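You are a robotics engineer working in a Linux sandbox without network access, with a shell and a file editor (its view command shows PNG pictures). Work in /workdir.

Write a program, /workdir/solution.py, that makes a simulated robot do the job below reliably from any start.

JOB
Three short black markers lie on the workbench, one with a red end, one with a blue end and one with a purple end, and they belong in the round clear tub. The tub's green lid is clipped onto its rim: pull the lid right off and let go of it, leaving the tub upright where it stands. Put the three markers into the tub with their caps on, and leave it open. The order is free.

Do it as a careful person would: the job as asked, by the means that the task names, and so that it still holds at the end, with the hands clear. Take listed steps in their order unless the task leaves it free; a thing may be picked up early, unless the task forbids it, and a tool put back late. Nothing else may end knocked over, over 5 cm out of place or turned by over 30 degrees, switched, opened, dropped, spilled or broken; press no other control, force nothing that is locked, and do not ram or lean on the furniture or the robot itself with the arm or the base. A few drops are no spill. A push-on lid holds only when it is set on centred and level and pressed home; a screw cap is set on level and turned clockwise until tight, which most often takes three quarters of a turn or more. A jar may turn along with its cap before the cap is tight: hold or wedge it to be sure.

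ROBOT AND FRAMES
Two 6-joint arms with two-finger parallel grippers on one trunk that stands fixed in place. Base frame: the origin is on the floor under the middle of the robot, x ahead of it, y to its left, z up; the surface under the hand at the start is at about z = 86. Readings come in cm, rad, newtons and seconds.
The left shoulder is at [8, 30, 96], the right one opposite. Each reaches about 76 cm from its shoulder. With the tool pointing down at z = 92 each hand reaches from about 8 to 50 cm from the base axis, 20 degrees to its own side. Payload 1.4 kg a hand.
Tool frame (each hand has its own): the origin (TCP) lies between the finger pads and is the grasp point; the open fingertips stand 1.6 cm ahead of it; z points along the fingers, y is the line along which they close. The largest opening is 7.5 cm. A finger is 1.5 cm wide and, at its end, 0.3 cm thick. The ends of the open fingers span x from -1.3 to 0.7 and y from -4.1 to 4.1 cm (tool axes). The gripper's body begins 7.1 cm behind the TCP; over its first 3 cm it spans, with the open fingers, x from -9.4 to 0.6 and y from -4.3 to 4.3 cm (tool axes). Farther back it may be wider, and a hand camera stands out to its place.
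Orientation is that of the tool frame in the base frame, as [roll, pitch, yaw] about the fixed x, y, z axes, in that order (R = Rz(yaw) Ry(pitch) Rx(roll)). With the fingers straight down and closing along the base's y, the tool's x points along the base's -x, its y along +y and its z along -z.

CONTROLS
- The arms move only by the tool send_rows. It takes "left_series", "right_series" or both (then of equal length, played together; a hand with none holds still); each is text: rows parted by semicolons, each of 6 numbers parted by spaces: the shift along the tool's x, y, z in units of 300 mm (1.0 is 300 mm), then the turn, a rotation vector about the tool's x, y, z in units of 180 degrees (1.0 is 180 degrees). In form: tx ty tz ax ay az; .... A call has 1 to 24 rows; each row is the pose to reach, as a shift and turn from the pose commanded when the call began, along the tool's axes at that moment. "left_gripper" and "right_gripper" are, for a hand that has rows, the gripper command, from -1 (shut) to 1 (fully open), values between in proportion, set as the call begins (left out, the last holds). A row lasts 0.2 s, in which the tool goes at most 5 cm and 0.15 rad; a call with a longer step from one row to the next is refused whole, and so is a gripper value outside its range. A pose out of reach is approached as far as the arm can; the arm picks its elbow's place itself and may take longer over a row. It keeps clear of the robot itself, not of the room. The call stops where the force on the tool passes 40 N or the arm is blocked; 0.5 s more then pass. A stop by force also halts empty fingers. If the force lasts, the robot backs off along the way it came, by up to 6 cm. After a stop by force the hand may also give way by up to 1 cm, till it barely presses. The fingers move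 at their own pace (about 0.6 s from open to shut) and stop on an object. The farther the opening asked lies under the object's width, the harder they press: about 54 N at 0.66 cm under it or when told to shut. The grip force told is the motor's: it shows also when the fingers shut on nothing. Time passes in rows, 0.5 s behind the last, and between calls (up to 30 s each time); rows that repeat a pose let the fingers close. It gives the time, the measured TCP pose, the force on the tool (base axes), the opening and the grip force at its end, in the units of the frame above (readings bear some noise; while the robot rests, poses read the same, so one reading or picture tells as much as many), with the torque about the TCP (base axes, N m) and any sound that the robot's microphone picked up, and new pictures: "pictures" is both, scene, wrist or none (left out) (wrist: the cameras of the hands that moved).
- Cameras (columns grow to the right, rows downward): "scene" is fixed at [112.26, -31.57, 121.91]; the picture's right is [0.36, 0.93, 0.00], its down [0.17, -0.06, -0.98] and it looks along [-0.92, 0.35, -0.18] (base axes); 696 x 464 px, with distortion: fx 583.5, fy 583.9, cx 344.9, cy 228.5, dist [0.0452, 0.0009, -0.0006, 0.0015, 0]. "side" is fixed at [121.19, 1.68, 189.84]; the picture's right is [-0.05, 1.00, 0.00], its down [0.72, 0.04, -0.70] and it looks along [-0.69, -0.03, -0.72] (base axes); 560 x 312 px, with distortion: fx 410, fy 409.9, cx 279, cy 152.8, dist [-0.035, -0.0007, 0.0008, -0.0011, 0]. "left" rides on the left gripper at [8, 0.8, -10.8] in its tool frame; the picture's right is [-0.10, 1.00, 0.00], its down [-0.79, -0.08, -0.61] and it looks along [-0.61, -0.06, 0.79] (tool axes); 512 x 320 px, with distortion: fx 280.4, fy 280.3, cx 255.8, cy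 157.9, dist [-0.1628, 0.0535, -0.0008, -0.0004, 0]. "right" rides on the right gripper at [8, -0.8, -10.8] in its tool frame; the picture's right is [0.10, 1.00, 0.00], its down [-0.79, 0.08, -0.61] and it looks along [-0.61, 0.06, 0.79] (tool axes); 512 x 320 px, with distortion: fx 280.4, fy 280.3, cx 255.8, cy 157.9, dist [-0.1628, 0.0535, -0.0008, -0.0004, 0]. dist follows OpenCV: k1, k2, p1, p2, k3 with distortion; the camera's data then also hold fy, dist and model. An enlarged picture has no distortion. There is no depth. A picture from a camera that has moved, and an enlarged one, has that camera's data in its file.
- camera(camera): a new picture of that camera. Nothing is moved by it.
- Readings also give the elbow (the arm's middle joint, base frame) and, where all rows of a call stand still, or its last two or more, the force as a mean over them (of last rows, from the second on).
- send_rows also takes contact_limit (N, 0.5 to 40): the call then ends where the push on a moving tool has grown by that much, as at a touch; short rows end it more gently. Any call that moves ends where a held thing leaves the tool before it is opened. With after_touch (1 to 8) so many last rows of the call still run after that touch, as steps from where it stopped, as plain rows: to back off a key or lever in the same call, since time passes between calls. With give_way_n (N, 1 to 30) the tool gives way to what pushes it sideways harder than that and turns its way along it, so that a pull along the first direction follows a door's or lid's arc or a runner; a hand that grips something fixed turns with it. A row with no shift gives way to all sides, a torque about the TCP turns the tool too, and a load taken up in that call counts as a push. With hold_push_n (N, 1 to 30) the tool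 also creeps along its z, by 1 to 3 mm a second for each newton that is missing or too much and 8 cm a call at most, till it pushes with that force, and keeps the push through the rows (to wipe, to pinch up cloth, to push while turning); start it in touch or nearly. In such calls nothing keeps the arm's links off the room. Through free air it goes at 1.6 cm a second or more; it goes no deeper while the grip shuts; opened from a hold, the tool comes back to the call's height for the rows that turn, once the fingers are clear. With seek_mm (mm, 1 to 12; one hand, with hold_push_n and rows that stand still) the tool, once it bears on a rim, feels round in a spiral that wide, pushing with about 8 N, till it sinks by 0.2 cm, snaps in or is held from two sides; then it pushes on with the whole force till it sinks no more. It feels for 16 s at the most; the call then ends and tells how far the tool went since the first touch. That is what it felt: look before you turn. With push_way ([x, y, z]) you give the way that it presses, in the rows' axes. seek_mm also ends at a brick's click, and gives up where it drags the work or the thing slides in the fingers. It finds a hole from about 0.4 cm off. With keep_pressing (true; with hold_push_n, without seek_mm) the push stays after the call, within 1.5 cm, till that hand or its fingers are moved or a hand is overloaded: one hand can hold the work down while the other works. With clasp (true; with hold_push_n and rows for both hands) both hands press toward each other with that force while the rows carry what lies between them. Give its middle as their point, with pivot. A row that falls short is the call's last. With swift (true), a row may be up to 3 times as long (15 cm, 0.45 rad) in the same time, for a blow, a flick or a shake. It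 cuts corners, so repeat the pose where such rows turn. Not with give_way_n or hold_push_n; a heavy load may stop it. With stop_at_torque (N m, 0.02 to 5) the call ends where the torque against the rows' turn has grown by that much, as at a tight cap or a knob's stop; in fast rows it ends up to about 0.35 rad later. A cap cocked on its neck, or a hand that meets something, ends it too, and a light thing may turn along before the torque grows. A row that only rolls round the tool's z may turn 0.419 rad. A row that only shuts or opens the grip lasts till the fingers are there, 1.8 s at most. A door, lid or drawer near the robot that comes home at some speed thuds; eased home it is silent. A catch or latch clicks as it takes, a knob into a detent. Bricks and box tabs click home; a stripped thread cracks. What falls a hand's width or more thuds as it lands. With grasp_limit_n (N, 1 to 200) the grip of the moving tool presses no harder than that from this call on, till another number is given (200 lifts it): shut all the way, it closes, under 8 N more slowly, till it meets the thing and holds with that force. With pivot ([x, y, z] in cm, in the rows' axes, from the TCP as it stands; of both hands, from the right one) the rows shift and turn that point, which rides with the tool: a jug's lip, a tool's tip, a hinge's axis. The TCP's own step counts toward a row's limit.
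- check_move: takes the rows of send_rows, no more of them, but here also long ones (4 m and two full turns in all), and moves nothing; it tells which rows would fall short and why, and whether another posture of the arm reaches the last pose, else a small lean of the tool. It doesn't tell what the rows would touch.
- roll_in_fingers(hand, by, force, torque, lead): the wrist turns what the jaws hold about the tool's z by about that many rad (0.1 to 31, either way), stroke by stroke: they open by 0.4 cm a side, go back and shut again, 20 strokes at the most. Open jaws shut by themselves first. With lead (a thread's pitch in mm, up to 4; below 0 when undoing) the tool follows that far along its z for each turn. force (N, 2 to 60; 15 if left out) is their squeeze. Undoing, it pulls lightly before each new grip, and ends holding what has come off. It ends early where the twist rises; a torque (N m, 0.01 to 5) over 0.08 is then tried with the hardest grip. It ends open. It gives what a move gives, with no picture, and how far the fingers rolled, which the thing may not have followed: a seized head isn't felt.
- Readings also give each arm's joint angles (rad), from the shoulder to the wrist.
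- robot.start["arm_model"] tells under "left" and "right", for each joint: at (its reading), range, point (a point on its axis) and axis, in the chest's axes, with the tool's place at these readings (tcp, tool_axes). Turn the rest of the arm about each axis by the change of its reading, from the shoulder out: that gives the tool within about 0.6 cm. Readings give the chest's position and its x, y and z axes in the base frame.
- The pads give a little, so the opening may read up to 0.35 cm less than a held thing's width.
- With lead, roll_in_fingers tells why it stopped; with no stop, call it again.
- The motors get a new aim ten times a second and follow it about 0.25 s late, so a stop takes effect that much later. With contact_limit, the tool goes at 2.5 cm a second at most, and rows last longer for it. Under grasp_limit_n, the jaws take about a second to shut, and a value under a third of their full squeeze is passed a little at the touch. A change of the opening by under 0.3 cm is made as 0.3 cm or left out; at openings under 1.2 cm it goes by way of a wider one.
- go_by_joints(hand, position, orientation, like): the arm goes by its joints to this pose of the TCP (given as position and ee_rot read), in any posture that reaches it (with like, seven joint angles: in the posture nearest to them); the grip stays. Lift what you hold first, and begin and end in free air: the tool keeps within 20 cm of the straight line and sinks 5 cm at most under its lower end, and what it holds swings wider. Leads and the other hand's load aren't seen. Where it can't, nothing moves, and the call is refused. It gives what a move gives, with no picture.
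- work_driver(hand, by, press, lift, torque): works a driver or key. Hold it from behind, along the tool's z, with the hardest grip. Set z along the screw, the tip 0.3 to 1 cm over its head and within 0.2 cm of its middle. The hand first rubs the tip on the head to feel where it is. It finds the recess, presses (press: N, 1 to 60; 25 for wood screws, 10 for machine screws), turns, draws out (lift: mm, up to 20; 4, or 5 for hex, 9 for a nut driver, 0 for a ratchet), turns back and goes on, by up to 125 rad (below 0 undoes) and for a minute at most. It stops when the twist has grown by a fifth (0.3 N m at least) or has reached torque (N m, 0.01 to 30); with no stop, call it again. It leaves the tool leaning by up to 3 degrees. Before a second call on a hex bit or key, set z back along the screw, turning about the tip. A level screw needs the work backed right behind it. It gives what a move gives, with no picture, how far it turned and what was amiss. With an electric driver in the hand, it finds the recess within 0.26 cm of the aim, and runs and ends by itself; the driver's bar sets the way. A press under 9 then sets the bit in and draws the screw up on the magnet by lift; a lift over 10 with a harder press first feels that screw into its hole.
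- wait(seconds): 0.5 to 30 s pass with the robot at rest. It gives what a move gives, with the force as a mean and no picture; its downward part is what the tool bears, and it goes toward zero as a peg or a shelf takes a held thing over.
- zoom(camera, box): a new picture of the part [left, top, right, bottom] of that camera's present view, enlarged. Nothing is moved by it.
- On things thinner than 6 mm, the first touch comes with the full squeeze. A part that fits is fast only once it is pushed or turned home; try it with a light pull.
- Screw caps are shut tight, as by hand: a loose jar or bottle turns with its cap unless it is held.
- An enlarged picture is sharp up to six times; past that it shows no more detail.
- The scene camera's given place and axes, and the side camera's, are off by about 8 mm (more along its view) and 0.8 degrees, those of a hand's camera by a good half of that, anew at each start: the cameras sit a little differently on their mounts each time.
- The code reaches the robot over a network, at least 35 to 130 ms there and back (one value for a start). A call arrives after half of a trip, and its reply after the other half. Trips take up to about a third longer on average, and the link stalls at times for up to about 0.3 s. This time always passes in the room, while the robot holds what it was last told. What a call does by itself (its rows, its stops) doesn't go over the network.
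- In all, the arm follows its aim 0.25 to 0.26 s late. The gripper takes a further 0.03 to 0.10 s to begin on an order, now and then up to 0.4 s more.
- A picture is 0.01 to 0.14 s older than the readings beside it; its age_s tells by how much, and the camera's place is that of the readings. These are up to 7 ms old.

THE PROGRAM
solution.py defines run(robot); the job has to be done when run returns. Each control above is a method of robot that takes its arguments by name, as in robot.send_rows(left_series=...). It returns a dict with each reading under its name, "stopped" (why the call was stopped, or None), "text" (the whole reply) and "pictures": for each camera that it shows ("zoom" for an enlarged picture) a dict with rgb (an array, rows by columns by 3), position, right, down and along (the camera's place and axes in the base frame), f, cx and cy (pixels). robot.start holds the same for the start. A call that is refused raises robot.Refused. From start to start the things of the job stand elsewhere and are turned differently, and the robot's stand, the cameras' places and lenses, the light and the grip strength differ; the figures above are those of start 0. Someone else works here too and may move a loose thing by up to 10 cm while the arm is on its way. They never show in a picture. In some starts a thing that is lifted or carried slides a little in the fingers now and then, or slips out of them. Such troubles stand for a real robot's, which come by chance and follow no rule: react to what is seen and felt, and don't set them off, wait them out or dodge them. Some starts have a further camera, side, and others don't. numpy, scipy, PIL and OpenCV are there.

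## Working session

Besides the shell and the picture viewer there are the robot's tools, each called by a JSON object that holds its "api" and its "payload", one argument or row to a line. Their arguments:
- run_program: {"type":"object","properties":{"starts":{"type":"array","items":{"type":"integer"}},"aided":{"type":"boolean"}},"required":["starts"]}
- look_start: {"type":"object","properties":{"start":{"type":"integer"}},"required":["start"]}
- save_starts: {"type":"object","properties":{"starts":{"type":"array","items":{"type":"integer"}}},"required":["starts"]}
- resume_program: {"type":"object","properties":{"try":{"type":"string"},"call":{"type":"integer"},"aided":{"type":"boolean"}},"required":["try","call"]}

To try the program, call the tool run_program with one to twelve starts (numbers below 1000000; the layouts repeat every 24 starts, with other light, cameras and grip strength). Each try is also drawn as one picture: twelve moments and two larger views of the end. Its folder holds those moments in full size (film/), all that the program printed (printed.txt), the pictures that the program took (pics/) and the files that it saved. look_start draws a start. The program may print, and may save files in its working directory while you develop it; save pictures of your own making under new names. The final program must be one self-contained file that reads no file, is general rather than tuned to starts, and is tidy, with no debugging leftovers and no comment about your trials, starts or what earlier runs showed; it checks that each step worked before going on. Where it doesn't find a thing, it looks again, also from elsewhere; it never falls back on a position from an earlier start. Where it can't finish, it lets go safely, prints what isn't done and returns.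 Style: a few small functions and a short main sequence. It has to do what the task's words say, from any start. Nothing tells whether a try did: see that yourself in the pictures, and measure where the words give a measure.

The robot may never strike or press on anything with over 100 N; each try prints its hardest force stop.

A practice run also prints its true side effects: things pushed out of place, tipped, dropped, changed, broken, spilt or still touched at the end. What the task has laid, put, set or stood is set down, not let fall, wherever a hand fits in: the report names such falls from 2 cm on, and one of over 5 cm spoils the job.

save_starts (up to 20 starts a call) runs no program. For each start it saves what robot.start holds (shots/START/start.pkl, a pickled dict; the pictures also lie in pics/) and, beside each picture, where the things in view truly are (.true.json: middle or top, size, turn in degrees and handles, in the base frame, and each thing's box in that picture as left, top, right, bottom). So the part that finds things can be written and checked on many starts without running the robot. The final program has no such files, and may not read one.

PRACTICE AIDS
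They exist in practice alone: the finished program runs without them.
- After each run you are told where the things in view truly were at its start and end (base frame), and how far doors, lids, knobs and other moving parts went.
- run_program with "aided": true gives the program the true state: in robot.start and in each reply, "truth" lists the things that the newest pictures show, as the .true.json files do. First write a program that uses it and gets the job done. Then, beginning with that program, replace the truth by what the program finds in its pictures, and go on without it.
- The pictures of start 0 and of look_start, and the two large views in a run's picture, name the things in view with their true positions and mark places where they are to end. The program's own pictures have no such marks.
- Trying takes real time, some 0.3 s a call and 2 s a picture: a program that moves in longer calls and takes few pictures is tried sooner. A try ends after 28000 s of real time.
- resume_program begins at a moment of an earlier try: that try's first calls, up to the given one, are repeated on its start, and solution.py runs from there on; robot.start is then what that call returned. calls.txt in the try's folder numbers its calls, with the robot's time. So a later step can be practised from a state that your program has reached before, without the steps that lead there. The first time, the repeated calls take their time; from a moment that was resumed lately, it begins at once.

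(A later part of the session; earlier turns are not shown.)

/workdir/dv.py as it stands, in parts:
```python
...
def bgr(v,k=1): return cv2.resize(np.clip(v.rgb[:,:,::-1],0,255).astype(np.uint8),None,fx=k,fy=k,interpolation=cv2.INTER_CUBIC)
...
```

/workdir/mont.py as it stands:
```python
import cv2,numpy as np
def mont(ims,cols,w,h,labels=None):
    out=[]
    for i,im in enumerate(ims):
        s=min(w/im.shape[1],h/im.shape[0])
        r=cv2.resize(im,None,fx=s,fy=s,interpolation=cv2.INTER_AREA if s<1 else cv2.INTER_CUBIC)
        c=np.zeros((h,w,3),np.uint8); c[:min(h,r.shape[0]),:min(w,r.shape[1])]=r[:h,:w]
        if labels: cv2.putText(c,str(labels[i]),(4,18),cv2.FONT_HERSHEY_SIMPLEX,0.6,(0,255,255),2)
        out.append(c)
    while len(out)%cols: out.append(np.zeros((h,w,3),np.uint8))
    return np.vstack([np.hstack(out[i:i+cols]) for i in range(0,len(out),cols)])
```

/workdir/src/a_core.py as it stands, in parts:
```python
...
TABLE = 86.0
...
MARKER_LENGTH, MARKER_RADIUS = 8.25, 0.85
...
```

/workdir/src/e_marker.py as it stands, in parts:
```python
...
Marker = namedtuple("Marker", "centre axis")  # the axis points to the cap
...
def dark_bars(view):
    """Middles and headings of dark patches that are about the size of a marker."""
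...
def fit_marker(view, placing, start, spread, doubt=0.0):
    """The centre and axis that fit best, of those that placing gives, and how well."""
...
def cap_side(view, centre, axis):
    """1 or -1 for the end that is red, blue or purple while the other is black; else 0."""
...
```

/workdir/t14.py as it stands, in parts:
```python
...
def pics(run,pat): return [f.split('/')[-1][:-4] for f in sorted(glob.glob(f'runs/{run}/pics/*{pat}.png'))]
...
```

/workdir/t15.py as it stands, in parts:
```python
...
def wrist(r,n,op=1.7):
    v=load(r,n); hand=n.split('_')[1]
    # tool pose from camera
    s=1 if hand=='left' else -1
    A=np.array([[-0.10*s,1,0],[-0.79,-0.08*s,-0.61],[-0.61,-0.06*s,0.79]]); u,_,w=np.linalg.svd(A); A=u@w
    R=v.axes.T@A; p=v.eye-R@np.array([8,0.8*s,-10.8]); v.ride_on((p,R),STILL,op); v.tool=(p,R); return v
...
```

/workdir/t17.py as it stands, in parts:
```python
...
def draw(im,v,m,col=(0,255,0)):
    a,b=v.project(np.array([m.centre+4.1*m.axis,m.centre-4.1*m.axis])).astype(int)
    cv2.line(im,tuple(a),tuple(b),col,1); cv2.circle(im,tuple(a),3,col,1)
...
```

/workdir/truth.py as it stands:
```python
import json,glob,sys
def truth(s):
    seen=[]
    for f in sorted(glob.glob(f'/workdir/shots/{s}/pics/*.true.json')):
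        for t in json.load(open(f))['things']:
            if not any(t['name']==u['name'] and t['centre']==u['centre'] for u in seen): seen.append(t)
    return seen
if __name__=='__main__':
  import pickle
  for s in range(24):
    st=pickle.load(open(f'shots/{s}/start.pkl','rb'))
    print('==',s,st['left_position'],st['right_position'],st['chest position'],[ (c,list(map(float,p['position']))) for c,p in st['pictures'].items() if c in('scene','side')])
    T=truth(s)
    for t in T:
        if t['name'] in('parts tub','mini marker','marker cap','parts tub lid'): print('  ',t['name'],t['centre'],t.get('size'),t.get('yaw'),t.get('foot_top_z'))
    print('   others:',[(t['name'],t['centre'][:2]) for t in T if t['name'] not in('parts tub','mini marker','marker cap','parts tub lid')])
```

```bash
cd /workdir && cat src/f_open.py src/g_stow.py
```

```text
# ---------------------------------------------------------------- moving and looking

LOOKOUTS = (("right", 31, -8, 15), ("left", 31, 13, -10), ("left", 40, 4, -20), ("right", 20, -14, 20),
            ("left", 20, 16, 0), ("right", 36, -22, 0), ("right", 26, -42, 0), ("left", 30, 30, 0))


def home(hand):
    return np.array([31.0, 32.0 if hand == "left" else -32.0, 103.0]), attitude(0, 72)


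def travel(rig, hand, goal, **options):
    """Go to a pose by way of the level that clears the tub."""
    for position, rot in (rig.pose(hand), goal):
        if position[2] < TRAVEL_LEVEL - 1.5:
            rig.reach(hand, (np.r_[position[:2], TRAVEL_LEVEL], rot), pace=2, tries=1)
    rig.reach(hand, goal, **{"pace": 2, "tries": 2, "within": 1, **options})


def back_off(rig, hand):
    """Fingers that lie flat may be under the lid's edge: draw them out before they rise."""
    position, rot = rig.pose(hand)
    if rot[2, 2] > -0.6:
        rig.reach(hand, (position - 4 * ahead(heading_of(rot[:, 2])), rot), pace=1.5, tries=1)


def withdraw(rig, *hands):
    """Take the hands home, out of each other's way."""
    for hand, _ in itertools.product(hands or HANDS, range(2)):
        if np.linalg.norm(rig.miss(hand, home(hand))[:3]) > 5:
            with contextlib.suppress(Setback):
                back_off(rig, hand)
                travel(rig, hand, home(hand))


def first_in_reach(rig, hand, choices, poses_of):
    for choice in choices:
        if rig.arms[hand].reaches(*poses_of(choice)):
            return choice
    raise Setback(f"out of the {hand} hand's reach")


def look_from(rig, hand, position, heading=0, **options):
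    """A view from this place, with the fingers as steep as the wrist allows."""
    withdraw(rig, *(other for other in HANDS if other != hand))
    rot = first_in_reach(rig, hand, (attitude(heading, pitch) for pitch in range(74, 30, -4)),
                         lambda rot: [(np.array(position, float), rot)])
    travel(rig, hand, (np.array(position, float), rot), **options)
    return rig.look(hand)


def look_round(rig):
    """Views of the bench from one place after another."""
    for hand, x, y, heading in LOOKOUTS:
        yield look_from(rig, hand, (x, y, 105), heading, opening=0)


def look_at_tub(rig, aside=0):
    heading = heading_of(rig.tub - rig.arms["right"].points[0])
    place = rig.tub - 12 * ahead(heading) + aside * ahead(heading + 90)
    return look_from(rig, "right", np.r_[place[:2], RIM_LEVEL + 10], heading, opening=0)


def find_spot(rig, wanted, radius):
    view = look_from(rig, "right", (30, min(wanted[1], -8), 104), opening=0)
    return free_spot(view, wanted, radius, rig.tub)


def get_ready(rig):
    """Lift the open hands and find out how their cameras sit."""
    rig.move({h: np.r_[10 * UP - 5 * ahead(0), STILL] for h in HANDS}, opening=FULL_OPENING)
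    for hand, side in (("left", 1), ("right", -1)):
        found = []
        for x, y in ((31, 32), (27, 34), (23, 31), (34, 36), (29, 38), (25, 28)):
            error = mount_error(look_from(rig, hand, (x, side * y, 103)), rig.pose(hand))
            if error is None:
                continue
            alike = [error] + [e for e in found if np.linalg.norm(e - error) < 0.25]
            found.append(error)
            if len(alike) > 1:
                break
        rig.mount[hand] = np.mean(alike, 0) if found else STILL


# ---------------------------------------------------------------- taking the lid off

def find_lid(rig):
    """Where the lid is; a far camera tells its direction better than its distance."""
    for view in itertools.chain(map(rig.look, rig.fixed_cameras), look_round(rig)):
        lid = see_lid(view)
        if lid:
            ray = unit(lid[0] - view.eye)
            slide = (LID_LEVEL - lid[0][2]) * ray[2] / (ray[2] ** 2 + 0.1)
            return np.r_[(lid[0] + slide * ray)[:2], LID_LEVEL]
    raise Setback("the lid was not found")


def beside_lid(lid, rot, tips):
    """The pose that has the fingertips at this offset from the lid, in the lid's axes."""
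    rot = tilt_to(lid[1], 0.05) @ rot
    return lid[0] + tilt_to(lid[1], 0.2) @ tips - rot @ FINGERTIP, rot


def cradle_pose(heading, lid, gap=0.0, rise=0.0):
    """The open right fingers against the tub's wall, on either side of it."""
    return beside_lid(lid, attitude(heading, 29), (rise - 3.3) * UP - (4.6 + gap) * ahead(heading))


def prying_pose(heading, push, lean, lid, gap=0.0, rise=0.0, aside=0.0):
    """The level left fingers, one above the other, at the tub's wall under the lid's edge."""
    tips = (rise - 1.5) * UP + aside * ahead(heading - 90) - (TUB_RIM + gap) * ahead(push)
    return beside_lid(lid, attitude(heading, -lean, -90), tips)


def pinching_pose(heading, lid, gap=0.0, rise=0.0, aside=0.0):
    """The right fingers above and below the lid's edge."""
    tips = (rise + 0.2) * UP + aside * ahead(heading + 90) - (TUB_RIM + gap) * ahead(heading)
    return beside_lid(lid, attitude(heading, 15, 90), tips)


def laying_pose(heading, spot, rise=0.0, back=0.0):
    """The right hand with the lid's edge in its fingers and the lid's middle over a spot."""
    rot = attitude(heading, 30, 90)
    return spot + rise * UP - (TUB_RIM + back) * ahead(heading) - rot @ FINGERTIP, rot


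def close_in(rig, hand, lid, pose_at, stations):
    """Come up to the lid through these stations; where this hand's camera has it at the last."""
    for number, (*station, opening) in enumerate(stations):
        for _ in range(1 if number else 3):
            rig.reach(hand, pose_at(lid, *station), within=0.7, opening=opening)
            lid, before = see_lid(rig.look(hand), lid[0]), lid
            if lid is None:
                raise Setback(f"the {hand} camera does not show the lid")
            if np.linalg.norm(lid[0] - before[0]) < 3:
                break
        else:
            raise Setback("the lid is not where it was")
    return lid


def squeeze(rig, goals, heading, force):
    """Press the hands toward each other while they keep their poses; the steps it took."""
    way, taken = ahead(heading), []
    for _ in range(12):
        more = np.clip(force - (rig.force("right") - rig.force("left")) @ way / 2, -4, 3)
        miss = {h: rig.miss(h, goals[h]) for h in HANDS}
        apart = np.r_[way, STILL] * ((miss["left"] - miss["right"])[:3] @ way) / 2
        if more > 0 and apart[:3] @ way < -2:
            raise Setback("the tub is not between the hands")
        if abs(more) < 1.5 and (force < 8 or -0.5 < miss["left"][2] < 0.2):
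            break
        if miss["left"][2] < -0.5:
            more = min(more, 0)
        steps = {h: rig.give(h, side * more * (way - 0.15 * UP)) + 0.7 * (miss[h] - side * apart)
                 for h, side in (("left", 1), ("right", -1))}
        rig.move(steps, pace=0.8, free=False)
        taken.append(steps)
    return taken


def spread_fingers(rig):
    """Open the left fingers with the lower one standing still, till well after the lid pops."""
    for opening, rise in ((1.3, 0.5), (1.8, 0.2), (2.4, 0.2), (3.0, 0.2)):
        rig.shift("left", rise * UP, opening=opening, hold=2, free=False)
        if rig.lid_loose:
            rig.shift("left", 0.3 * UP, opening=opening + 0.8, hold=2, free=False)
            return


def unclip_lid(rig, lid):
    """Clamp the tub between the hands and open the left fingers under the lid's edge. Hand and tub
    lean so that the lower finger bears on the wall and holds it down as the upper one lifts."""
    right = first_in_reach(rig, "right", range(85, 20, -3), lambda h: [
        cradle_pose(h, lid, *at) for at in ((-1, 0), (5, 6))])
    left = first_in_reach(rig, "left", range(-105, -40, 3), lambda h: [
        prying_pose(h, h - 10, 0, lid, *at) for at in ((-1, 6), (4, 0, 4))])
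    push = left - np.clip((left - right + 180) / 2, 0, 15)
    cradle = partial(cradle_pose, right)
    from_right = close_in(rig, "right", lid, cradle, ((7, 9, 7.5), (3, 6.5, 7.5)))
    rig.reach("right", cradle(from_right, 2))
    stations = (8, 7.5, 4, 0), (3, 1.5, 4, 4.5)
    for force, tilt in ((13, 0.5), (18, 0.3), (20, 0.8)):
        rig.reach("right", cradle(from_right), pace=0.8, within=0.25)
        lid = close_in(rig, "left", lid, partial(prying_pose, left, push, 0), stations)
        if np.linalg.norm((lid[0] - from_right[0])[:2]) > 5:
            raise Setback("the tub has been moved")
        prying, stations = partial(prying_pose, left, push, 3, lid), stations[-1:]
        rig.reach("left", prying(1.2), pace=0.8, within=0.2, opening=0)
        rig.reach("left", prying(), pace=0.5, within=0.25, tries=2)
        goals = {"left": prying(), "right": cradle(from_right)}
        taken = squeeze(rig, goals, push, 6)
        goals["left"] = prying(0, tilt - rig.miss("left", prying())[2])
        taken += squeeze(rig, goals, push, force)
        spread_fingers(rig)
        rig.move({h: -sum((steps[h] for steps in taken), np.r_[0.6 * UP * (h == "left"), STILL])
                  for h in HANDS}, pace=0.8, free=False)
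        rig.move({"left": rig.miss("left", prying_pose(left, push, 0, lid, 3.5, 0.5)),
                  "right": rig.miss("right", cradle(from_right, 1))}, pace=0.8)
        if rig.lid_loose:
            return from_right
    raise Setback("the lid stayed clipped on")


def pinch_lid(rig, lid):
    """Hook the loose lid's edge up, pinch it and lift it clear of the tub."""
    heading = first_in_reach(rig, "right", sorted(range(-20, 85, 5), key=lambda h: abs(h - 50)),
                             lambda h: [pinching_pose(h, lid, *at) for at in ((-1, 5), (3, -1, 4))])
    pinching = partial(pinching_pose, heading)
    lid = close_in(rig, "right", lid, pinching, ((7, 6, 4, 0), (3, 1, 4, 4.5)))
    rig.reach("right", pinching(lid, 1.5), pace=0.8, within=0.2, opening=3.2)
    rig.reach("right", pinching(lid, -1.0), pace=0.5, within=0.3, tries=3)
    rig.reach("right", pinching(lid, -1.4, 2.4), pace=0.5, within=0.3, tries=2)
    rig.grip("right", 0, hold=6, grasp_limit_n=20)
    if not rig.lid_loose or not rig.holds("right"):
        rig.grip("right", 3.2, hold=3)
        raise Setback("the fingers missed the lid's edge")
    rig.tub = lid[0]
    rig.reach("right", pinching(lid, -1.4, 6), pace=0.8, tries=2)


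def lay_lid(rig, spot):
    """Carry the lid to the spot, set its far edge down and ease the near one after it."""
    heading = first_in_reach(rig, "right", sorted(range(-30, 75, 5), key=lambda h: abs(h - 30)),
                             lambda h: [laying_pose(h, spot, *at) for at in ((12, 0), (0, 3))])
    laying = partial(laying_pose, heading, spot + (rig.tub[2] - LID_LEVEL).clip(-1.5, 1.5) * UP)
    position, rot = rig.pose("right")
    rig.reach("right", (np.r_[laying(0)[0][:2], position[2]], rot), pace=1.5, tries=1)
    rig.reach("right", laying(9), pace=1.5, tries=2)
    rig.reach("right", laying(4.5), pace=0.6, tries=2)
    rig.reach("right", laying(1.2), pace=0.6, tries=2, opening=2.2)
    rig.reach("right", laying(1.5, 3.5), pace=0.6, tries=1, opening=3)


def open_tub(rig):
    """Take the lid off and lay it on the bench to the right, till the tub shows without it."""
    rig.tub = find_lid(rig)
    for _ in range(6):
        lid = see_lid(look_at_tub(rig))
        if lid is None or lid[0][2] < LID_LEVEL - 5:
            if rig.lid_loose:
                return
            rig.tub = find_lid(rig)
            continue
        rig.tub = np.r_[lid[0][:2], LID_LEVEL]
        spot, lid = find_spot(rig, rig.tub - [3, 18, 0], 8), (rig.tub, UP)
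        with trying():
            if not rig.lid_loose:
                lid = unclip_lid(rig, lid)
                withdraw(rig, "left")
                rig.shift("right", 6 * UP - 4 * rig.pose("right")[1][:, 2])
            pinch_lid(rig, lid)
        for _ in range(2):
            if rig.holds("right"):
                with trying():
                    lay_lid(rig, spot)
        withdraw(rig)
    raise Setback("the lid is still on the tub")


# ---------------------------------------------------------------- putting the markers in

Grasp = namedtuple("Grasp", "hand sign pitch skew lean")  # sign: 1 with the fingers toward the cap
PICK_OPENING, DROP_OPENING = 3.8, 2.7


@cache
def hand_points(opening):
    """Points on the fingers, the gripper's body and its camera, in the tool's axes."""
    z = np.r_[np.linspace(1.55, -6, 16), np.arange(-7.5, -22, -1.5)]
    wide = np.where(z < -6, 5.5, opening / 2 + np.interp(-z, [-1.55, 1.2, 4.5, 6], [0.3, 0.75, 2.9, 3.2]))
    back = np.interp(-z, [-1.55, -0.7, 5.5, 7], [-0.4, -1.3, -8.5, -9.4])
    body = [np.c_[0.6 + share * (back - 0.6), side * wide, z]
            for share in np.linspace(0, 1, 5) for side in (-1, 0, 1)]
    return np.vstack(body + [list(itertools.product((7, 9), (-1.8, 1.8), (-9.8, -11.8)))])


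def marker_points(marker):
    aside = unit(np.cross(marker.axis, [0.01, 1, 0]))
    rim = ring(MARKER_RADIUS, 0, count=9)[:, :2] @ [aside, np.cross(marker.axis, aside)]
    return np.vstack([marker.centre + s * MARKER_LENGTH / 2 * marker.axis + rim for s in (-1, 0, 1)])


def picking_pose(grasp, marker, away=0.0, back=0.0):
    """The fingertips on the bench astride the marker's barrel, or drawn away along the fingers."""
    heading = heading_of(grasp.sign * marker.axis) + grasp.skew
    rot = turn(np.radians(grasp.lean) * ahead(heading)) @ attitude(heading, grasp.pitch)
    corner = 0.5 * abs(rot[2, 0]) + 1.8 * abs(rot[2, 1])
    tips = marker.centre - 1.3 * marker.axis + (corner - MARKER_RADIUS) * UP
    return tips - rot @ (FINGERTIP + [-back, 0, away]), rot


def merit(rig, marker, grasp):
    """Good grasps keep off the tub, are steep, square and upright, and are the right hand's."""
    swept = np.vstack([position + hand_points(PICK_OPENING) @ rot.T for position, rot in (
        picking_pose(grasp, marker, *at) for at in ((0, 0), (4.5, 1), (11, 3)))]) - rig.tub
    room = np.maximum(np.hypot(swept[:, 0], swept[:, 1]) - TUB_RIM, swept[:, 2]).min()
    return (min(0, room - 1.7) - (grasp.skew / 50) ** 2 - (grasp.lean / 15) ** 2
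            - abs(grasp.pitch - 72) / 50 - max(0, 54 - grasp.pitch) / 12 - (grasp.hand == "left"))


def choose_grasp(rig, markers):
    """The marker that can be taken best, and how."""
    choices = [(marker, Grasp(hand, *rest)) for marker in markers
               for hand, steepest in (("right", 88), ("left", 64))
               for rest in itertools.product((-1, 1), range(steepest, 44, -4), range(-30, 31, 10), (-10, 0, 10))]
    choices = [choice for choice in choices if picking_pose(choice[1], choice[0])[1][0, 2] > -0.2]
    merits = np.array([merit(rig, *choice) for choice in choices])
    for index in np.argsort(-merits)[:np.sum(merits > -3.5)]:
        marker, grasp = choices[index]
        position, rot = picking_pose(grasp, marker, 11, 3)
        if rig.arms[grasp.hand].reaches(picking_pose(grasp, marker), (np.r_[position[:2], TRAVEL_LEVEL], rot)):
            return marker, grasp
    raise Setback("a marker is out of reach")


def see_again(rig, hand, marker):
    for seen in see_markers(rig.look(hand)):
        if np.linalg.norm((seen.centre - marker.centre)[:2]) < 3.5 and seen.axis @ marker.axis > 0.9:
            return seen
    raise Setback("the marker is not where it was")


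def touch_down(rig, hand, pose_at):
    """Lower the fingertips in small steps till the bench stops them."""
    rig.reach(hand, pose_at(2.2), pace=0.8, within=0.2)
    rig.reach(hand, pose_at(0.7), pace=0.5, tries=1)
    for _ in range(6):
        miss = rig.miss(hand, pose_at(0))
        rig.shift(hand, np.r_[0.5 * miss[:2], -0.5], pace=0.5)
        if rig.miss(hand, pose_at(0))[2] - miss[2] < 0.15 and rig.force(hand)[2] > 3:
            return


def pick_up(rig, marker, grasp):
    """Take the marker off the bench and lift it a little."""
    hand, picking = grasp.hand, partial(picking_pose, grasp)
    withdraw(rig, *(other for other in HANDS if other != hand))
    travel(rig, hand, picking(marker, 11, 3), opening=5.5)
    marker = see_again(rig, hand, marker)
    rig.reach(hand, picking(marker, 4.5, 1), pace=1.5, within=0.4, opening=PICK_OPENING)
    marker = see_again(rig, hand, marker)
    touch_down(rig, hand, partial(picking, marker))
    rig.grip(hand, 0, hold=6, grasp_limit_n=15)
    if not 1.3 < rig.opening(hand) < 2.6:
        rig.grip(hand, PICK_OPENING, hold=3)
        raise Setback("the fingers missed the marker")
    position, rot = picking(marker)
    rig.held[hand] = Marker((marker.centre - position) @ rot * [1, 0, 1], unit(marker.axis @ rot * [1, 0, 1]))
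    rig.shift(hand, 5 * UP, pace=1)


def raise_marker(rig):
    """Lift the right hand straight up to the level that clears the tub."""
    position, rot = rig.pose("right")
    above = np.r_[position[:2], max(position[2], TRAVEL_LEVEL)]
    rot = first_in_reach(rig, "right", (rot @ turn([0, -nod, 0]) for nod in np.arange(0, 0.7, 0.07)),
                         lambda rot: [(above, rot)])
    rig.reach("right", (above, rot), pace=1.5, tries=1)


def set_down(rig, hand, spot):
    """Lay the held marker on the bench at the spot, pointing away from the hand's shoulder."""
    axis = rig.held[hand].axis
    sign = -np.sign(axis[0])
    grasp = Grasp(hand, sign, np.clip(np.degrees(np.arccos(sign * axis[2])), 45, 75), 0, 0)
    way = first_in_reach(rig, hand, map(ahead, (0, -10, 10, -20, 20, -30, 30)), lambda way: [
        picking_pose(grasp, Marker(spot, sign * way), *at) for at in ((0, 0), (11, 3))])
    laying = partial(picking_pose, grasp, Marker(spot + MARKER_RADIUS * UP, sign * way))
    way_there = np.linspace(rig.pose(hand)[0], laying(5)[0], 20) - rig.tub
    if np.hypot(way_there[:, 0], way_there[:, 1]).min() < TUB_RIM + 3 or hand == "right":
        travel(rig, hand, laying(5))
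    rig.reach(hand, laying(5), pace=1.5, tries=2)
    touch_down(rig, hand, laying)
    rig.grip(hand, PICK_OPENING, hold=4)
    rig.reach(hand, laying(6), pace=0.8, tries=1)


def dropping_pose(rig, rot, rise, back=0.0):
    """The held marker centred over the tub, its lowest point so far above the rim."""
    held = rig.held["right"]
    over = rig.tub - back * ahead(heading_of(rot[:, 2])) - rot @ held.centre
    return np.r_[over[:2], rig.tub[2] + rise - (marker_points(held) @ rot[2]).min()], rot


def check_aim(rig, radius):
    """See how the marker sits and where the tub is; by how much that moves the aim."""
    view, (position, rot) = rig.look("right"), rig.pose("right")
    before = dropping_pose(rig, rot, 0)[0]
    rig.held["right"] = see_held(view, (position, rot), rig.held["right"])
    view.hide(position + marker_points(rig.held["right"]) @ rot.T)
    tub = see_tub(view, rig.tub, radius)
    if tub is None:
        raise Setback("the tub does not show under the marker")
    rig.tub = tub
    return np.linalg.norm(dropping_pose(rig, rot, 0)[0] - before)


def put_in(rig):
    """Lower the right hand's marker into the tub as far as the fingers fit, and let go."""
    heading = heading_of(rig.tub - rig.arms["right"].points[0])
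    rot = first_in_reach(rig, "right", (attitude(heading, pitch) for pitch in range(66, 30, -3)),
                         lambda rot: [dropping_pose(rig, rot, *at) for at in ((4, 1), (-4, -1))])
    dropping = partial(dropping_pose, rig, rot)
    raise_marker(rig)
    travel(rig, "right", dropping(5, 5))
    if check_aim(rig, 12) > 4:
        raise Setback("the tub is not where it was")
    for _ in range(3):
        rig.reach("right", dropping(2.3, 1), pace=1.2, within=0.4)
        if check_aim(rig, 4) < 1.2:
            break
    else:
        raise Setback("the aim at the tub does not settle")
    rig.reach("right", dropping(1), pace=0.6, within=0.2)
    points = dropping(0)[0] - rig.tub + hand_points(DROP_OPENING) @ rot.T
    depth = points[np.hypot(points[:, 0], points[:, 1]) > TUB_RIM - 1.4, 2].min()
    try:
        for share in (0.5, 1):
            rig.reach("right", dropping(-share * depth), pace=0.5, within=0.3, tries=2)
        rig.grip("right", DROP_OPENING, hold=5)
    finally:
        rig.stowed += not rig.holds("right")
        rig.reach("right", dropping(4), pace=0.8, tries=1)


def find_tub(rig):
    """Bring the tub's place up to date; the view that shows it."""
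    for aside in (0, -8, 8):
        view = look_at_tub(rig, aside)
        tub = see_tub(view, rig.tub, 13)
        if tub is not None:
            rig.tub = tub
            return view
    raise Setback("the open tub was not found")


def markers_outside(rig):
    """The markers on the bench in the first view that shows any."""
    for view in itertools.islice(look_round(rig), 2 if rig.stowed >= 3 else None):
        markers = [m for m in see_markers(view) if np.linalg.norm((m.centre - rig.tub)[:2]) > TUB_RIM]
        if markers:
            return markers
    return []


def stow(rig, marker, grasp):
    """Put this marker into the tub, or have the left hand bring it within the right one's reach."""
    spot = find_spot(rig, np.array([46, max(rig.tub[1] + 15, -4)]), 6)
    with trying():
        pick_up(rig, marker, grasp)
    for _ in range(4 if grasp.hand == "right" else 0):
        if rig.holds("right"):
            with trying():
                put_in(rig)
    if rig.holds(grasp.hand):
        set_down(rig, grasp.hand, spot)


def fill_tub(rig):
    """Stow markers till none shows on the bench any more."""
    for _ in range(14):
        with trying():
            find_tub(rig)
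            markers = markers_outside(rig)
            if not markers:
                break
            stow(rig, *choose_grasp(rig, markers))
    else:
        raise Setback("not all markers are in the tub")
    if rig.stowed < 3:
        raise Setback(f"only {rig.stowed} of the three markers went in; the rest were not found")


def run(robot):
    rig = Rig(robot)
    try:
        get_ready(rig)
        open_tub(rig)
        fill_tub(rig)
        print("done")
    except Setback as why:
        print("not finished:", why)
    withdraw(rig)
```

```bash
cd /workdir && cat harness.py x8.py x9.py lg.sh t15.py t17.py show.py; ls runs | tail -12
```

```text
# ================= dev harness
import pickle,base64,time
np.set_printoptions(precision=1,suppress=True,linewidth=250)
class Dev: calls=0; truth=[]; snaps={}; quiet=False; lines=[]; vars={}
_call=Rig.call
def _dcall(self,name,**k):
    r=_call(self,name,**k); Dev.calls+=1
    for t in r.get('truth') or []:
        if t['name'] in('parts tub','parts tub lid'): Dev.vars[t['name']]=t
    if r.get('heard'): say('  heardkey',repr(r['heard']))
    if r.get('truth'): Dev.truth=r['truth']
    if r.get('stopped'): say('  STOP',r['stopped'][:70])
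    for l in r['text'].split('\n'):
        if 'sound' in l or 'heard' in l: say('  ',l[:90])
    return r
Rig.call=_dcall
def say(*a,loud=False):
    s=f'{Dev.calls}: '+' '.join(str(x) for x in a)
    for _ in range(3): s=s.replace('. ',' ').replace('.]',']').replace('  ',' ').replace('[ ','[').replace(',','')
    open('log.txt','a').write(s+'\n')
    if loud: print(s)
def angs(R,h):
    z=R[:,2]; return np.array([np.degrees(np.arctan2(z[1],z[0])),-np.degrees(np.arcsin(z[2])),np.degrees(np.arcsin(R[2,0] if abs(R[2,1])>.7 else R[2,1]))]).round()
def log(rig,tag,hands=HANDS,loud=False):
    o=tag
    for h in hands:
        p,R=rig.pose(h); o+=f"|{h[0]}{p} a{angs(R,h)} f{rig.force(h).round()} o{rig.opening(h):.1f}"
    for n in('parts tub','parts tub lid'):
        t=Dev.vars.get(n)
        if t: o+=f"|{n[-3:]}{t['centre']}t{t['tilt']}"
    say(o,loud=loud)
def snap(rig,tag,**v):
    Dev.snaps[Dev.calls]=dict(rig={k:x for k,x in rig.__dict__.items() if k not in('robot','now','arms')},arms={h:a.__dict__ for h,a in rig.arms.items()},v=v,calls=Dev.calls)
    pickle.dump(Dev.snaps,open('snaps.pkl','wb')); say('SNAP',tag)
def restore(robot):
    s=pickle.loads(base64.b64decode(SNAP)); rig=Rig.__new__(Rig); rig.__dict__.update(s['rig']); rig.robot=robot; rig.now=dict(robot.start); rig.arms={}
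    for h,d in s['arms'].items(): rig.arms[h]=Arm.__new__(Arm); rig.arms[h].__dict__.update(d)
    Dev.calls=s['calls']; return rig,s['v']
_see=see_lid
def see_lid(view,guess=None):
    r=_see(view,guess); say('  see',None if r is None else (r[0],np.degrees(r[1][:2]).round()))
    return r
def zoom_at(rig,c,size=14,cam='scene'):
    if cam not in Dev.vars: Dev.vars[cam]=rig.look(cam)
    v=Dev.vars[cam]; u=v.project(c); w=v.f*size/np.linalg.norm(c-v.eye)/2; H,W=v.clear.shape
    rig.call('zoom',camera=cam,box=[int(x) for x in(max(0,u[0]-1.5*w),max(0,u[1]-w),min(W,u[0]+1.5*w),min(H,u[1]+w))])
_reach=Rig.reach
def _dreach(self,hand,goal,*a,**k):
    _reach(self,hand,goal,*a,**k); log(self,f'm{self.miss(hand,goal)[:3]}',[hand])
Rig.reach=_dreach
def true_of(robot,name): return [np.array(t['centre']) for t in robot.start['truth'] if t['name']==name]
_move=Rig.move
def _dmove(self,steps,*a,**k):
    try: _move(self,steps,*a,**k)
    finally:
        if Dev.vars.get('fine') and (k.get('free') is False or 'hold' in k):
            o='  .'
            for h in HANDS: o+=f"|{h[0]}{self.pose(h)[0]} f{self.force(h).round()}"+(f" o{self.opening(h):.1f}" if h=='left' else '')
            for n in('parts tub','parts tub lid'):
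                t=Dev.vars.get(n); o+=f"|{t['centre'] if n=='parts tub' else ''}t{t['tilt']}"
            say(o)
            if Dev.vars.get('zoom') and 'hold' in k: zoom_at(self,np.array(Dev.vars['parts tub lid']['centre'])+[0,3,-1],7,Dev.vars['zoom'])
Rig.move=_dmove

def _near(name,p):
    c=[np.array(t['centre']) for t in Dev.truth if t['name']==name]
    return min(c,key=lambda t:np.linalg.norm(t-p)) if c else np.full(3,np.nan)
def _wrap(name,show):
    f=globals()[name]
    def g(*a,**k):
        r=f(*a,**k); say('  '+name,show(r,*a)); return r
    globals()[name]=g
_wrap('see_tub',lambda r,*a:None if r is None else (r,'true',_near('parts tub',r)+[0,0,5.45]))
_wrap('see_markers',lambda r,*a:[(m.centre,round(heading_of(-m.axis)),_near('mini marker',m.centre)) for m in r])
_wrap('see_held',lambda r,*a:(r.centre,round(np.degrees(np.arctan2(abs(r.axis[0]),-r.axis[2]*np.sign(r.axis[0]))))))
_wrap('choose_grasp',lambda r,*a:(r[0].centre,tuple(r[1])))
_wrap('free_spot',lambda r,*a:r)
_wrap('mount_error',lambda r,*a:r)
_grip=Rig.grip
def _dgrip(self,hand,opening,*a,**k):
    if Dev.vars.get('peek') and self.lid_loose:
        self.look('scene'); p=self.pose(hand)[0]; say('  pregrip',opening,p,self.force(hand).round(),'mk',_near('mini marker',p),'tub',_near('parts tub',p),Dev.vars['parts tub']['tilt'])
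    _grip(self,hand,opening,*a,**k); say('  grip',hand,self.opening(hand),self.now[hand+'_gripper_force'])
Rig.grip=_dgrip
@contextlib.contextmanager
def trying():
    try: yield
    except Setback as why: say('setback:',why,loud=True)
def run(robot):
    rig=Rig(robot)
    try:
        get_ready(rig); open_tub(rig); snap(rig,'open'); Dev.vars['peek']=1
        fill_tub(rig); say('done',loud=True)
    except Setback as why: say('not finished',why,loud=True)
    withdraw(rig)
def run(robot):
    rig,v=restore(robot); Dev.vars['peek']=1
    if not hasattr(rig,'held'): rig.held={}; rig.tub=v['lid'][0]
    try:
        fill_tub(rig); say('done',loud=True)
    except Setback as why: say('not finished',why,loud=True)
    withdraw(rig)
#!/bin/bash
# lg.sh run_start [from [to]]
grep -v -e SNAP -e heardkey /workdir/runs/$1/log.txt | sed 's/array//g;s/np.float64//g;s/((/(/g' | awk -F: -v a=${2:-0} -v b=${3:-9999} '$1>=a && $1<=b' | cut -c1-${W:-170}
from t14 import *
import re,sys
def truetub(r):
    l=[l for l in open(f'runs/{r}/log.txt') if '|tub[' in l][-1]
    return np.array([float(x) for x in re.search(r'\|tub\[(.*?)\]',l)[1].split()])
def wrist(r,n,op=1.7):
    v=load(r,n); hand=n.split('_')[1]
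    # tool pose from camera
    s=1 if hand=='left' else -1
    A=np.array([[-0.10*s,1,0],[-0.79,-0.08*s,-0.61],[-0.61,-0.06*s,0.79]]); u,_,w=np.linalg.svd(A); A=u@w
    R=v.axes.T@A; p=v.eye-R@np.array([8,0.8*s,-10.8]); v.ride_on((p,R),STILL,op); v.tool=(p,R); return v
if __name__=='__main__':
  ims=[];k=int(sys.argv[1])
  for r in runs:
    v=wrist(r,pics(r,'right')[k]); T=truetub(r); g=np.r_[T[:2],96.9]
    t=time.time(); b,s=see_tub(v,g+[3,-4,0],12); print(r,b[:3]-g,np.degrees(b[3:]),round(s,2),round(time.time()-t,2))
    im=bgr(v); dots(im,v,tub_edges(v.eye,b[None])[:,:,::2]); ims.append(im[:230,70:440])
  cv2.imwrite('v/a.png',mont(ims,3,500,310))
from t15 import *
def draw(im,v,m,col=(0,255,0)):
    a,b=v.project(np.array([m.centre+4.1*m.axis,m.centre-4.1*m.axis])).astype(int)
    cv2.line(im,tuple(a),tuple(b),col,1); cv2.circle(im,tuple(a),3,col,1)
if __name__=='__main__':
  ims=[]
  for r in runs:
    for k in [n for n in pics(r,'left') if int(n[:3])>9][:1]+pics(r,'right')[-3:-2]:
        v=wrist(r,k,7.5 if 'left' in k else 1.7); t=time.time(); F=see_markers(v); im=bgr(v)
        print(r,k,f'{time.time()-t:.1f}s',*[f"{m.centre.round(1)}f{f:.2f}c{m.colour}" for m,f in F])
        for m,f in F: draw(im,v,m,(0,255,0) if f>.45 else (0,0,255))
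        ims.append(im[:220])
  cv2.imwrite('v/a.png',mont(ims[:12],3,512,220))
import sys,glob,cv2,os
from mont import mont
run=sorted(glob.glob('/workdir/runs/*'))[-1] if sys.argv[1]=='-' else glob.glob(f'/workdir/runs/{sys.argv[1]}*')[0]
pat=sys.argv[2]; cols=int(sys.argv[3]); last=int(sys.argv[4]) if len(sys.argv)>4 else 99
fs=sorted(f for p in pat.split(',') for f in glob.glob(f'{run}/pics/{p}.png') if not os.path.basename(f).startswith('000'))[-last:]
w=min(600,1500//cols)
print(run)
if fs: cv2.imwrite('/workdir/v/a.png',mont([cv2.imread(f) for f in fs],cols,w,int(w*0.64),[os.path.basename(f)[:-4] for f in fs]))
024_start7
025_start10
026_start10
027_start7
028_start10
029_start10
030_start10
031_start10
032_start15
032_start3
032_start6
032_start9
```

```bash
cd /workdir && ./lg.sh 032_start15 95 260 | sed 's/|tub\[.*//' | grep -v ': m\[' | cut -c1-230 | head -120
```

```text
96: see_markers [([57 12.9 86.9]) -1 ([57.3 13 86.9])) ([57 -0.3 86.8]) -2 ([57.3 0 86.9]))]
101: pregrip 0 [57.6 13 87.8] [-2 0 3] mk [57.3 13 86.9] tub [53.4 -10.8 91.5] 0
102: grip left 1.61 10.4
111: pregrip 3.8 [50.6 4.4 87.9] [3 -2 7] mk [50.1 4.5 86.9] tub [53.4 -10.8 91.5] 0
112: grip left 3.82 0.1
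117: see_tub ([53.3 -11.2 95.9]) 'true' ([53.4 -10.8 97 ]))
119: see_markers []
122: see_markers []
124: see_markers [([57.8 -1 86.1]) -2 ([57.3 0 86.9])) ([64.3 5 86 ]) -2 ([63.3 6 86.9])) ([49.7 3.8 87.1]) -4 ([50.1 4.1 86.8]))]
124: choose_grasp ([49.7 3.8 87.1]) ('right' -1 56 10 0))
127: free_spot [46.2 3.2 86 ]
130: see_markers [([50.8 3 85.6]) 3 ([50.1 4.1 86.8]))]
133: see_markers []
133: setback: the marker is not where it was
136: see_tub ([53.4 -11.4 95.8]) 'true' ([53.4 -10.8 97 ]))
138: see_markers []
141: see_markers []
143: see_markers [([58.1 -1 86 ]) -2 ([57.3 0 86.9])) ([64.4 5.1 86 ]) -2 ([63.3 6 86.9])) ([49.3 3.9 87.6]) -4 ([50.1 4.1 86.8]))]
143: choose_grasp ([49.3 3.9 87.6]) ('right' -1 60 10 0))
146: free_spot [46.2 2.8 86 ]
149: see_markers [([65.1 5.5 84.7]) 1 ([63.3 6 86.9])) ([50.5 3.1 85.7]) 3 ([50.1 4.1 86.8]))]
151: see_markers []
151: setback: the marker is not where it was
155: see_tub ([53.3 -11.4 96 ]) 'true' ([53.4 -10.8 97 ]))
157: see_markers []
160: see_markers []
162: see_markers [([57.9 -0.9 86.2]) -2 ([57.3 0 86.9])) ([64.1 5.1 86.2]) -2 ([63.3 6 86.9])) ([49.7 3.8 87.2]) -4 ([50.1 4.1 86.8]))]
162: choose_grasp ([49.7 3.8 87.2]) ('right' -1 56 10 0))
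165: free_spot [46.2 3 86 ]
168: see_markers [([65.6 5.6 84.6]) 0 ([63.3 6 86.9])) ([50.6 3.2 85.6]) 2 ([50.1 4.1 86.8]))]
171: see_markers []
171: setback: the marker is not where it was
174: see_tub ([53.3 -11.4 95.9]) 'true' ([53.4 -10.8 97 ]))
176: see_markers []
179: see_markers []
181: see_markers [([58 -1 86]) -2 ([57.3 0 86.9])) ([64.5 5 85.8]) -2 ([63.3 6 86.9])) ([49.8 3.8 87 ]) -4 ([50.1 4.1 86.8]))]
181: choose_grasp ([49.8 3.8 87 ]) ('right' -1 56 10 0))
184: free_spot [46.2 2.2 86 ]
187: see_markers [([65.4 5.6 84.6]) 1 ([63.3 6 86.9])) ([50.6 3.2 85.6]) 2 ([50.1 4.1 86.8]))]
191: see_markers []
191: setback: the marker is not where it was
194: see_tub ([53.3 -11.4 96 ]) 'true' ([53.4 -10.8 97 ]))
196: see_markers []
199: see_markers []
201: see_markers [([57.9 -1 86 ]) -2 ([57.3 0 86.9])) ([64.3 5.1 86 ]) -2 ([63.3 6 86.9]))]
201: choose_grasp ([57.9 -1 86 ]) ('left' -1 56 -10 -10))
204: free_spot [46.2 2.2 86 ]
208: see_markers [([57.3 -0.6 86.9]) -2 ([57.3 0 86.9]))]
210: see_markers [([57.2 -0.3 87 ]) -1 ([57.3 0 86.9]))]
216: pregrip 0 [57.7 -0 88.3] [0 -1 5] mk [57.3 0 86.9] tub [53.4 -10.8 91.5] 0
217: grip left 1.6 10.6
226: pregrip 3.8 [46.6 2.1 88 ] [0 -1 6] mk [46.1 2.2 86.8] tub [53.4 -10.8 91.5] 0
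227: heard: thud thud
227: grip left 3.8 0.0
232: see_tub ([53.4 -11.1 95.7]) 'true' ([53.4 -10.8 97 ]))
234: see_markers []
237: see_markers []
239: see_markers [([64.2 5.1 86.1]) -2 ([63.3 6 86.9]))]
239: choose_grasp ([64.2 5.1 86.1]) ('left' -1 48 0 -10))
242: free_spot [45.8 4.8 86 ]
246: see_markers [([63 5.5 87.1]) -1 ([63.3 6 86.9]))]
248: see_markers [([63.2 5.9 87.1]) -1 ([63.3 6 86.9]))]
255: pregrip 0 [63.5 6 88.2] [-3 2 6] mk [63.3 6 86.9] tub [53.4 -10.8 91.5] 0
256: grip left 1.6 14.3
```

```bash
cd /workdir && cat t14.py | head -30; ls runs/032_start15/pics | grep png | tr '\n' ' '; echo; sed -n '115,136p' runs/032_start15/calls.txt | cut -c1-100; cat runs/032_start15/printed.txt | tail -30 | cut -c1-200
```

```text
from dv import *
runs=['022_start2','022_start20','023_start22','023_start5','023_start8','024_start13','024_start4','024_start7','024_start10']
def pics(run,pat): return [f.split('/')[-1][:-4] for f in sorted(glob.glob(f'runs/{run}/pics/*{pat}.png'))]
if __name__=='__main__':
  ims=[]
  for r in runs:
    v=load(r,pics(r,'right')[-1]); im=bgr(v)[:180,110:400]
    L=np.log(cv2.GaussianBlur(v.rgb,(0,0),.8)+20); c=(L[...,2]-L[...,0])[:180,110:400]
    ims+=[im,cv2.cvtColor(np.clip((c-np.median(c))*400+128,0,255).astype(np.uint8),8)]
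  cv2.imwrite('v/a.png',mont(ims,6,290,180))
  ims=[bgr(load(r,pics(r,'left')[k])) for r in runs[:6] for k in [[i for i,n in enumerate(pics(r,'left')) if int(n[:3])>9][0]]]
  cv2.imwrite('v/b.png',mont(ims,3,450,280))
000_left.png 000_right.png 000_scene.png 000_side.png 007_left.png 009_left.png 011_right.png 014_right.png 015_scene.png 017_right.png 020_right.png 026_right.png 030_right.png 040_left.png 042_left.png 074_right.png 078_right.png 105_right.png 107_right.png 109_right.png 112_right.png 117_left.png 119_left.png 124_scene.png 135_scene.png 142_right.png 144_right.png 148_left.png 150_left.png 154_right.png 157_right.png 161_right.png 164_right.png 166_right.png 170_left.png 172_left.png 176_right.png 179_right.png 181_right.png 186_right.png 188_right.png 191_left.png 194_left.png 197_right.png 200_right.png 204_right.png 207_right.png 209_right.png 213_left.png 215_left.png 218_right.png 222_right.png 226_right.png 229_right.png 231_right.png 235_left.png 237_left.png 241_right.png 245_left.png 247_left.png 253_scene.png 263_scene.png 269_right.png 271_right.png 275_left.png 277_left.png 280_right.png 285_left.png 287_left.png 294_scene.png 302_scene.png 308_right.png 310_right.png 314_left.png 316_left.png 319_right.png 322_right.png 325_right.png 332_scene.png 337_right.png 340_right.png 346_scene.png 350_right.png 352_right.png 355_left.png 357_left.png 361_right.png 364_left.png 367_right.png 369_right.png 372_left.png 
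115 191.3 s send_rows
116 194.9 s send_rows
117 195.0 s camera
118 198.0 s send_rows
119 198.1 s camera
120 202.7 s send_rows
121 205.9 s send_rows
122 206.0 s camera
123 209.1 s send_rows
124 209.2 s camera
125 215.5 s send_rows
126 218.9 s send_rows
127 219.0 s camera
128 222.3 s send_rows
129 223.9 s send_rows
130 224.0 s camera
131 227.0 s send_rows
132 228.0 s send_rows
133 228.1 s camera
134 231.2 s send_rows
135 234.6 s send_rows
136 234.7 s camera
79: setback: stopped in row 8 (right hand): the held thing left the tool
133: setback: the marker is not where it was
151: setback: the marker is not where it was
171: setback: the marker is not where it was
191: setback: the marker is not where it was
330: not finished only 1 of the three markers went in; the rest were not found
```

```bash
cd /workdir && cat dv.py && cat > pm.py <<'E'
from t17 import *
def picmap(run):
    cs=[int(l.split()[0]) for l in open(f'runs/{run}/calls.txt') if l.split()[-1] in('camera','zoom')]
    ps=[n for n in pics(run,'') if not n.startswith('000')]
    return dict(zip(cs,ps))
E
cat > t22.py <<'E'
from pm import *
ims=[]
for run,cs in (('032_start15',[(119,0),(122,0),(130,5.5),(133,3.8),(151,3.8)]),('032_start3',[(71,0),(80,3.8),(86,0),(89,0)])):
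    M=picmap(run)
    for c,op in cs:
        v=wrist(run,M[c],op); im=bgr(v); print(run,c,M[c])
        for place,heading in dark_bars(v):
            start = np.r_[place, TABLE + MARKER_RADIUS, np.radians(heading)]
            centre, axis, fit = fit_marker(v, lying, start, [0.7, 0.7, 0.7, 0.1])
            s=cap_side(v,centre,axis)
            if fit>.3: print('   ',place,heading,centre.round(1),round(fit,2),s)
            draw(im,v,Marker(centre,axis),(0,255,0) if fit>.5 and s else (0,255,255) if fit>.5 else (0,0,255))
        ims.append(im)
cv2.imwrite('v/a.png',mont(ims,3,512,320))
E
python t22.py
```

```text
import glob,json,pickle,time
for f in sorted(glob.glob('/workdir/src/[a-y]_*.py')): exec(compile(open(f).read(),f,'exec'))
from mont import mont
from truth import truth
np.set_printoptions(precision=2,suppress=True,linewidth=200)
def start(s): return pickle.load(open(f'/workdir/shots/{s}/start.pkl','rb'))
def pose_of(st,h): return np.array(st[h+'_position']),Rotation.from_euler('xyz',st[h+'_ee_rot']).as_matrix()
def bgr(v,k=1): return cv2.resize(np.clip(v.rgb[:,:,::-1],0,255).astype(np.uint8),None,fx=k,fy=k,interpolation=cv2.INTER_CUBIC)
def dots(im,v,X,k=1,col=(0,0,255),r=1):
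    for u in v.project(np.array(X).reshape(-1,3)): cv2.circle(im,(int((u[0]+.5)*k),int((u[1]+.5)*k)),r,col,-1)
def load(run,name):
    f=sorted(glob.glob(f'/workdir/runs/{run}*/pics/{name}*.png'))[0]
    P=json.load(open(f[:-3]+'json')); P['rgb']=cv2.imread(f)[:,:,::-1].copy(); return View(P)
def scatter(sets,xr,yr,title,W=230,H=190):
    im=np.full((H,W,3),255,np.uint8); px=lambda x,y:(int((np.clip(x,-xr,xr)/xr*.48+.5)*W),int((.5-np.clip(y,-yr,yr)/yr*.48)*H))
    for v in np.arange(-yr,yr+1,10): cv2.line(im,px(-xr,v),px(xr,v),(220,220,220) if v else (120,120,120))
    cv2.line(im,px(0,-yr),px(0,yr),(120,120,120))
    for (X,Y),c in zip(sets,((255,0,0),(0,0,255),(0,150,0))):
        for x,y in zip(X,Y): cv2.circle(im,px(x,y),2,c,-1)
    cv2.putText(im,title,(3,12),0,.45,(0,0,0)); return im
032_start15 119 144_right
    [ 77.75 -36.25] 0 [ 70.4 -32.6  91. ] 0.47 0
    [31.75  3.25] 0 [33.4  5.4 83.4] 0.31 0
    [37.75  3.25] 0 [40.   5.5 83.4] 0.39 0
    [ 43.25 -31.25] 150 [ 47.7 -36.9  83.7] 0.44 0
    [ 38.25 -21.75] 110 [ 39.6 -24.2  81.9] 0.55 0
    [ 40.5 -23. ] 150 [ 40.3 -24.7  85.5] 0.4 0
    [72.25 41.75] 90 [76.7 44.4 85.3] 0.46 0
    [47.75  1.75] 0 [48.4  1.6 86.6] 0.43 0
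    [72.5 39.5] 100 [70.8 34.9 88.9] 0.41 0
032_start15 122 148_left
    [ 49.75 -39.25] 20 [ 50.1 -39.5  87.3] 0.36 0
    [48.   3.5] 170 [51.3  2.4 84.4] 0.42 0
    [51.   1.5] 130 [58.  -1.2 80.6] 0.37 0
    [39.25 24.25] 0 [39.1 24.8 86. ] 0.37 0
    [42.75 39.25] 20 [42.8 41.  87.9] 0.43 0
032_start15 130 157_right
    [59.75  4.25] 0 [66.3  4.9 84.2] 0.66 0
    [59.5 10.5] 20 [62.7 12.8 85.5] 0.52 0
    [40.5  4. ] 100 [40.8  3.2 84.5] 0.59 0
    [74.75 15.  ] 20 [78.6 16.3 88.2] 0.34 0
    [70.  13.5] 20 [66.7 12.6 90. ] 0.35 0
    [49.   2.5] 0 [51.6  2.6 85.1] 0.53 -1
    [54.   -0.75] 10 [59.1 -1.4 85.3] 0.59 0
    [74.5  41.75] 90 [83.  46.8 84. ] 0.58 0
    [38.75 16.5 ] 60 [38.9 18.2 90.6] 0.58 0
    [42.25 -5.75] 100 [43.9 -5.8 83. ] 0.62 0
    [ 44.5 -12.5] 130 [ 43.6 -14.8  86.6] 0.5 0
    [54.25  3.25] 20 [55.   3.3 86.4] 0.33 1
032_start15 133 161_right
    [59.5  4. ] 0 [65.6  5.4 84.9] 0.66 0
    [75.25 14.  ] 20 [68.6 12.1 88.7] 0.43 0
    [72.5 13. ] 20 [71.1 13.  88.3] 0.43 0
    [77.75 14.25] 0 [81.8 17.1 86.5] 0.46 0
    [77.75 -7.75] 0 [84.3 -7.8 86. ] 0.35 0
    [49.   2.5] 0 [51.5  3.2 85.4] 0.47 -1
    [72.   35.25] 90 [76.3 38.  85.8] 0.47 0
    [54.25  3.25] 20 [58.8  4.3 85.2] 0.39 0
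    [53.5  -1.25] 170 [57.3 -0.8 86.4] 0.56 0
    [66.75 10.75] 20 [71.1 13.  88.3] 0.44 0
    [68.   11.25] 20 [68.7 12.1 88.7] 0.44 0
032_start15 151 181_right
    [59.75  4.  ] 0 [65.4  5.4 84.7] 0.64 0
    [77.5  14.25] 0 [79.4 16.3 86.1] 0.43 0
    [49.25  2.5 ] 0 [51.3  3.1 85.4] 0.5 -1
    [43.    0.25] 110 [44.4 -1.8 83.7] 0.64 0
    [45.25 -5.5 ] 100 [47.9 -8.  81.4] 0.64 0
    [71.25 38.  ] 40 [76.4 43.3 86.1] 0.41 0
    [72.75 37.  ] 90 [80.9 44.  84.7] 0.59 0
    [54.25  3.25] 20 [54.3  3.2 86.6] 0.33 1
    [54.  -1.5] 170 [60.6 -1.  84.5] 0.55 0
    [68.75 11.5 ] 20 [65.  10.9 85.9] 0.46 0
    [ 77.5  -10.25] 140 [ 88.3 -10.7  84.7] 0.47 0
    [69.75 34.75] 100 [75.7 37.4 86.2] 0.52 0
032_start3 71 090_right
    [ 76.75 -39.5 ] 160 [ 81.7 -42.   83.2] 0.31 0
    [55.25 13.75] 10 [51.8 12.4 88.2] 0.66 -1
    [ 75.25 -31.25] 160 [ 83.4 -34.3  82.6] 0.35 0
    [36.25  5.25] 0 [37.8  7.5 83.6] 0.38 1
    [ 38.75 -24.  ] 110 [ 37.7 -22.7  84.4] 0.53 0
    [27.75  4.5 ] 120 [27.9  4.  83.4] 0.53 0
    [ 77.75 -25.75] 0 [ 85.1 -28.4  83.5] 0.35 0
    [39.25 40.75] 60 [36.8 41.5 86.6] 0.36 0
032_start3 80 101_left
    [57.    5.75] 160 [61.6  4.5 85.5] 0.5 0
    [53.25 -0.25] 0 [53.2 -0.6 86.7] 0.61 -1
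    [52.   12.75] 0 [52.6 12.6 87.3] 0.49 -1
    [55.25 12.75] 0 [52.6 12.6 87.3] 0.48 -1
032_start3 86 109_right
    [ 76.75 -39.5 ] 160 [ 80.8 -41.7  84.6] 0.42 0
    [53. 14.] 170 [51.3 12.  88.7] 0.62 1
    [36.  5.] 0 [36.9  6.5 84.7] 0.38 1
    [ 75.5  -31.25] 160 [ 83.4 -34.1  83.6] 0.35 0
    [ 38.75 -28.5 ] 110 [ 38.4 -28.4  83.3] 0.49 0
    [27.  3.] 110 [27.6  1.3 82.8] 0.54 0
    [ 37.25 -22.5 ] 110 [ 35.  -22.   86.1] 0.54 0
    [ 38.  -19.5] 60 [ 37.5 -19.7  88.9] 0.31 0
    [39.25 41.  ] 60 [38.7 44.8 87.4] 0.36 0
    [ 77.75 -25.5 ] 0 [ 74.9 -24.9  88.9] 0.38 0
032_start3 89 113_left
    [54.25 14.  ] 0 [54.1 13.9 86.9] 0.6 -1
    [ 48.   -30.25] 40 [ 52.2 -34.6  84.4] 0.33 0
    [51.25  1.  ] 160 [55.9 -0.2 85. ] 0.58 0
    [ 73.  -33.5] 0 [ 78.7 -37.1  85.2] 0.49 0
    [40.  37.5] 30 [39.6 38.7 88.6] 0.43 0
    [38.25 26.5 ] 10 [39.4 28.5 82.6] 0.39 0
    [ 72.5  -27.75] 140 [ 79.2 -33.5  84. ] 0.36 0
    [ 72.75 -43.5 ] 150 [ 77.8 -47.2  85.5] 0.36 0
    [40. 24.] 90 [43.3 25.4 82.2] 0.34 0
```

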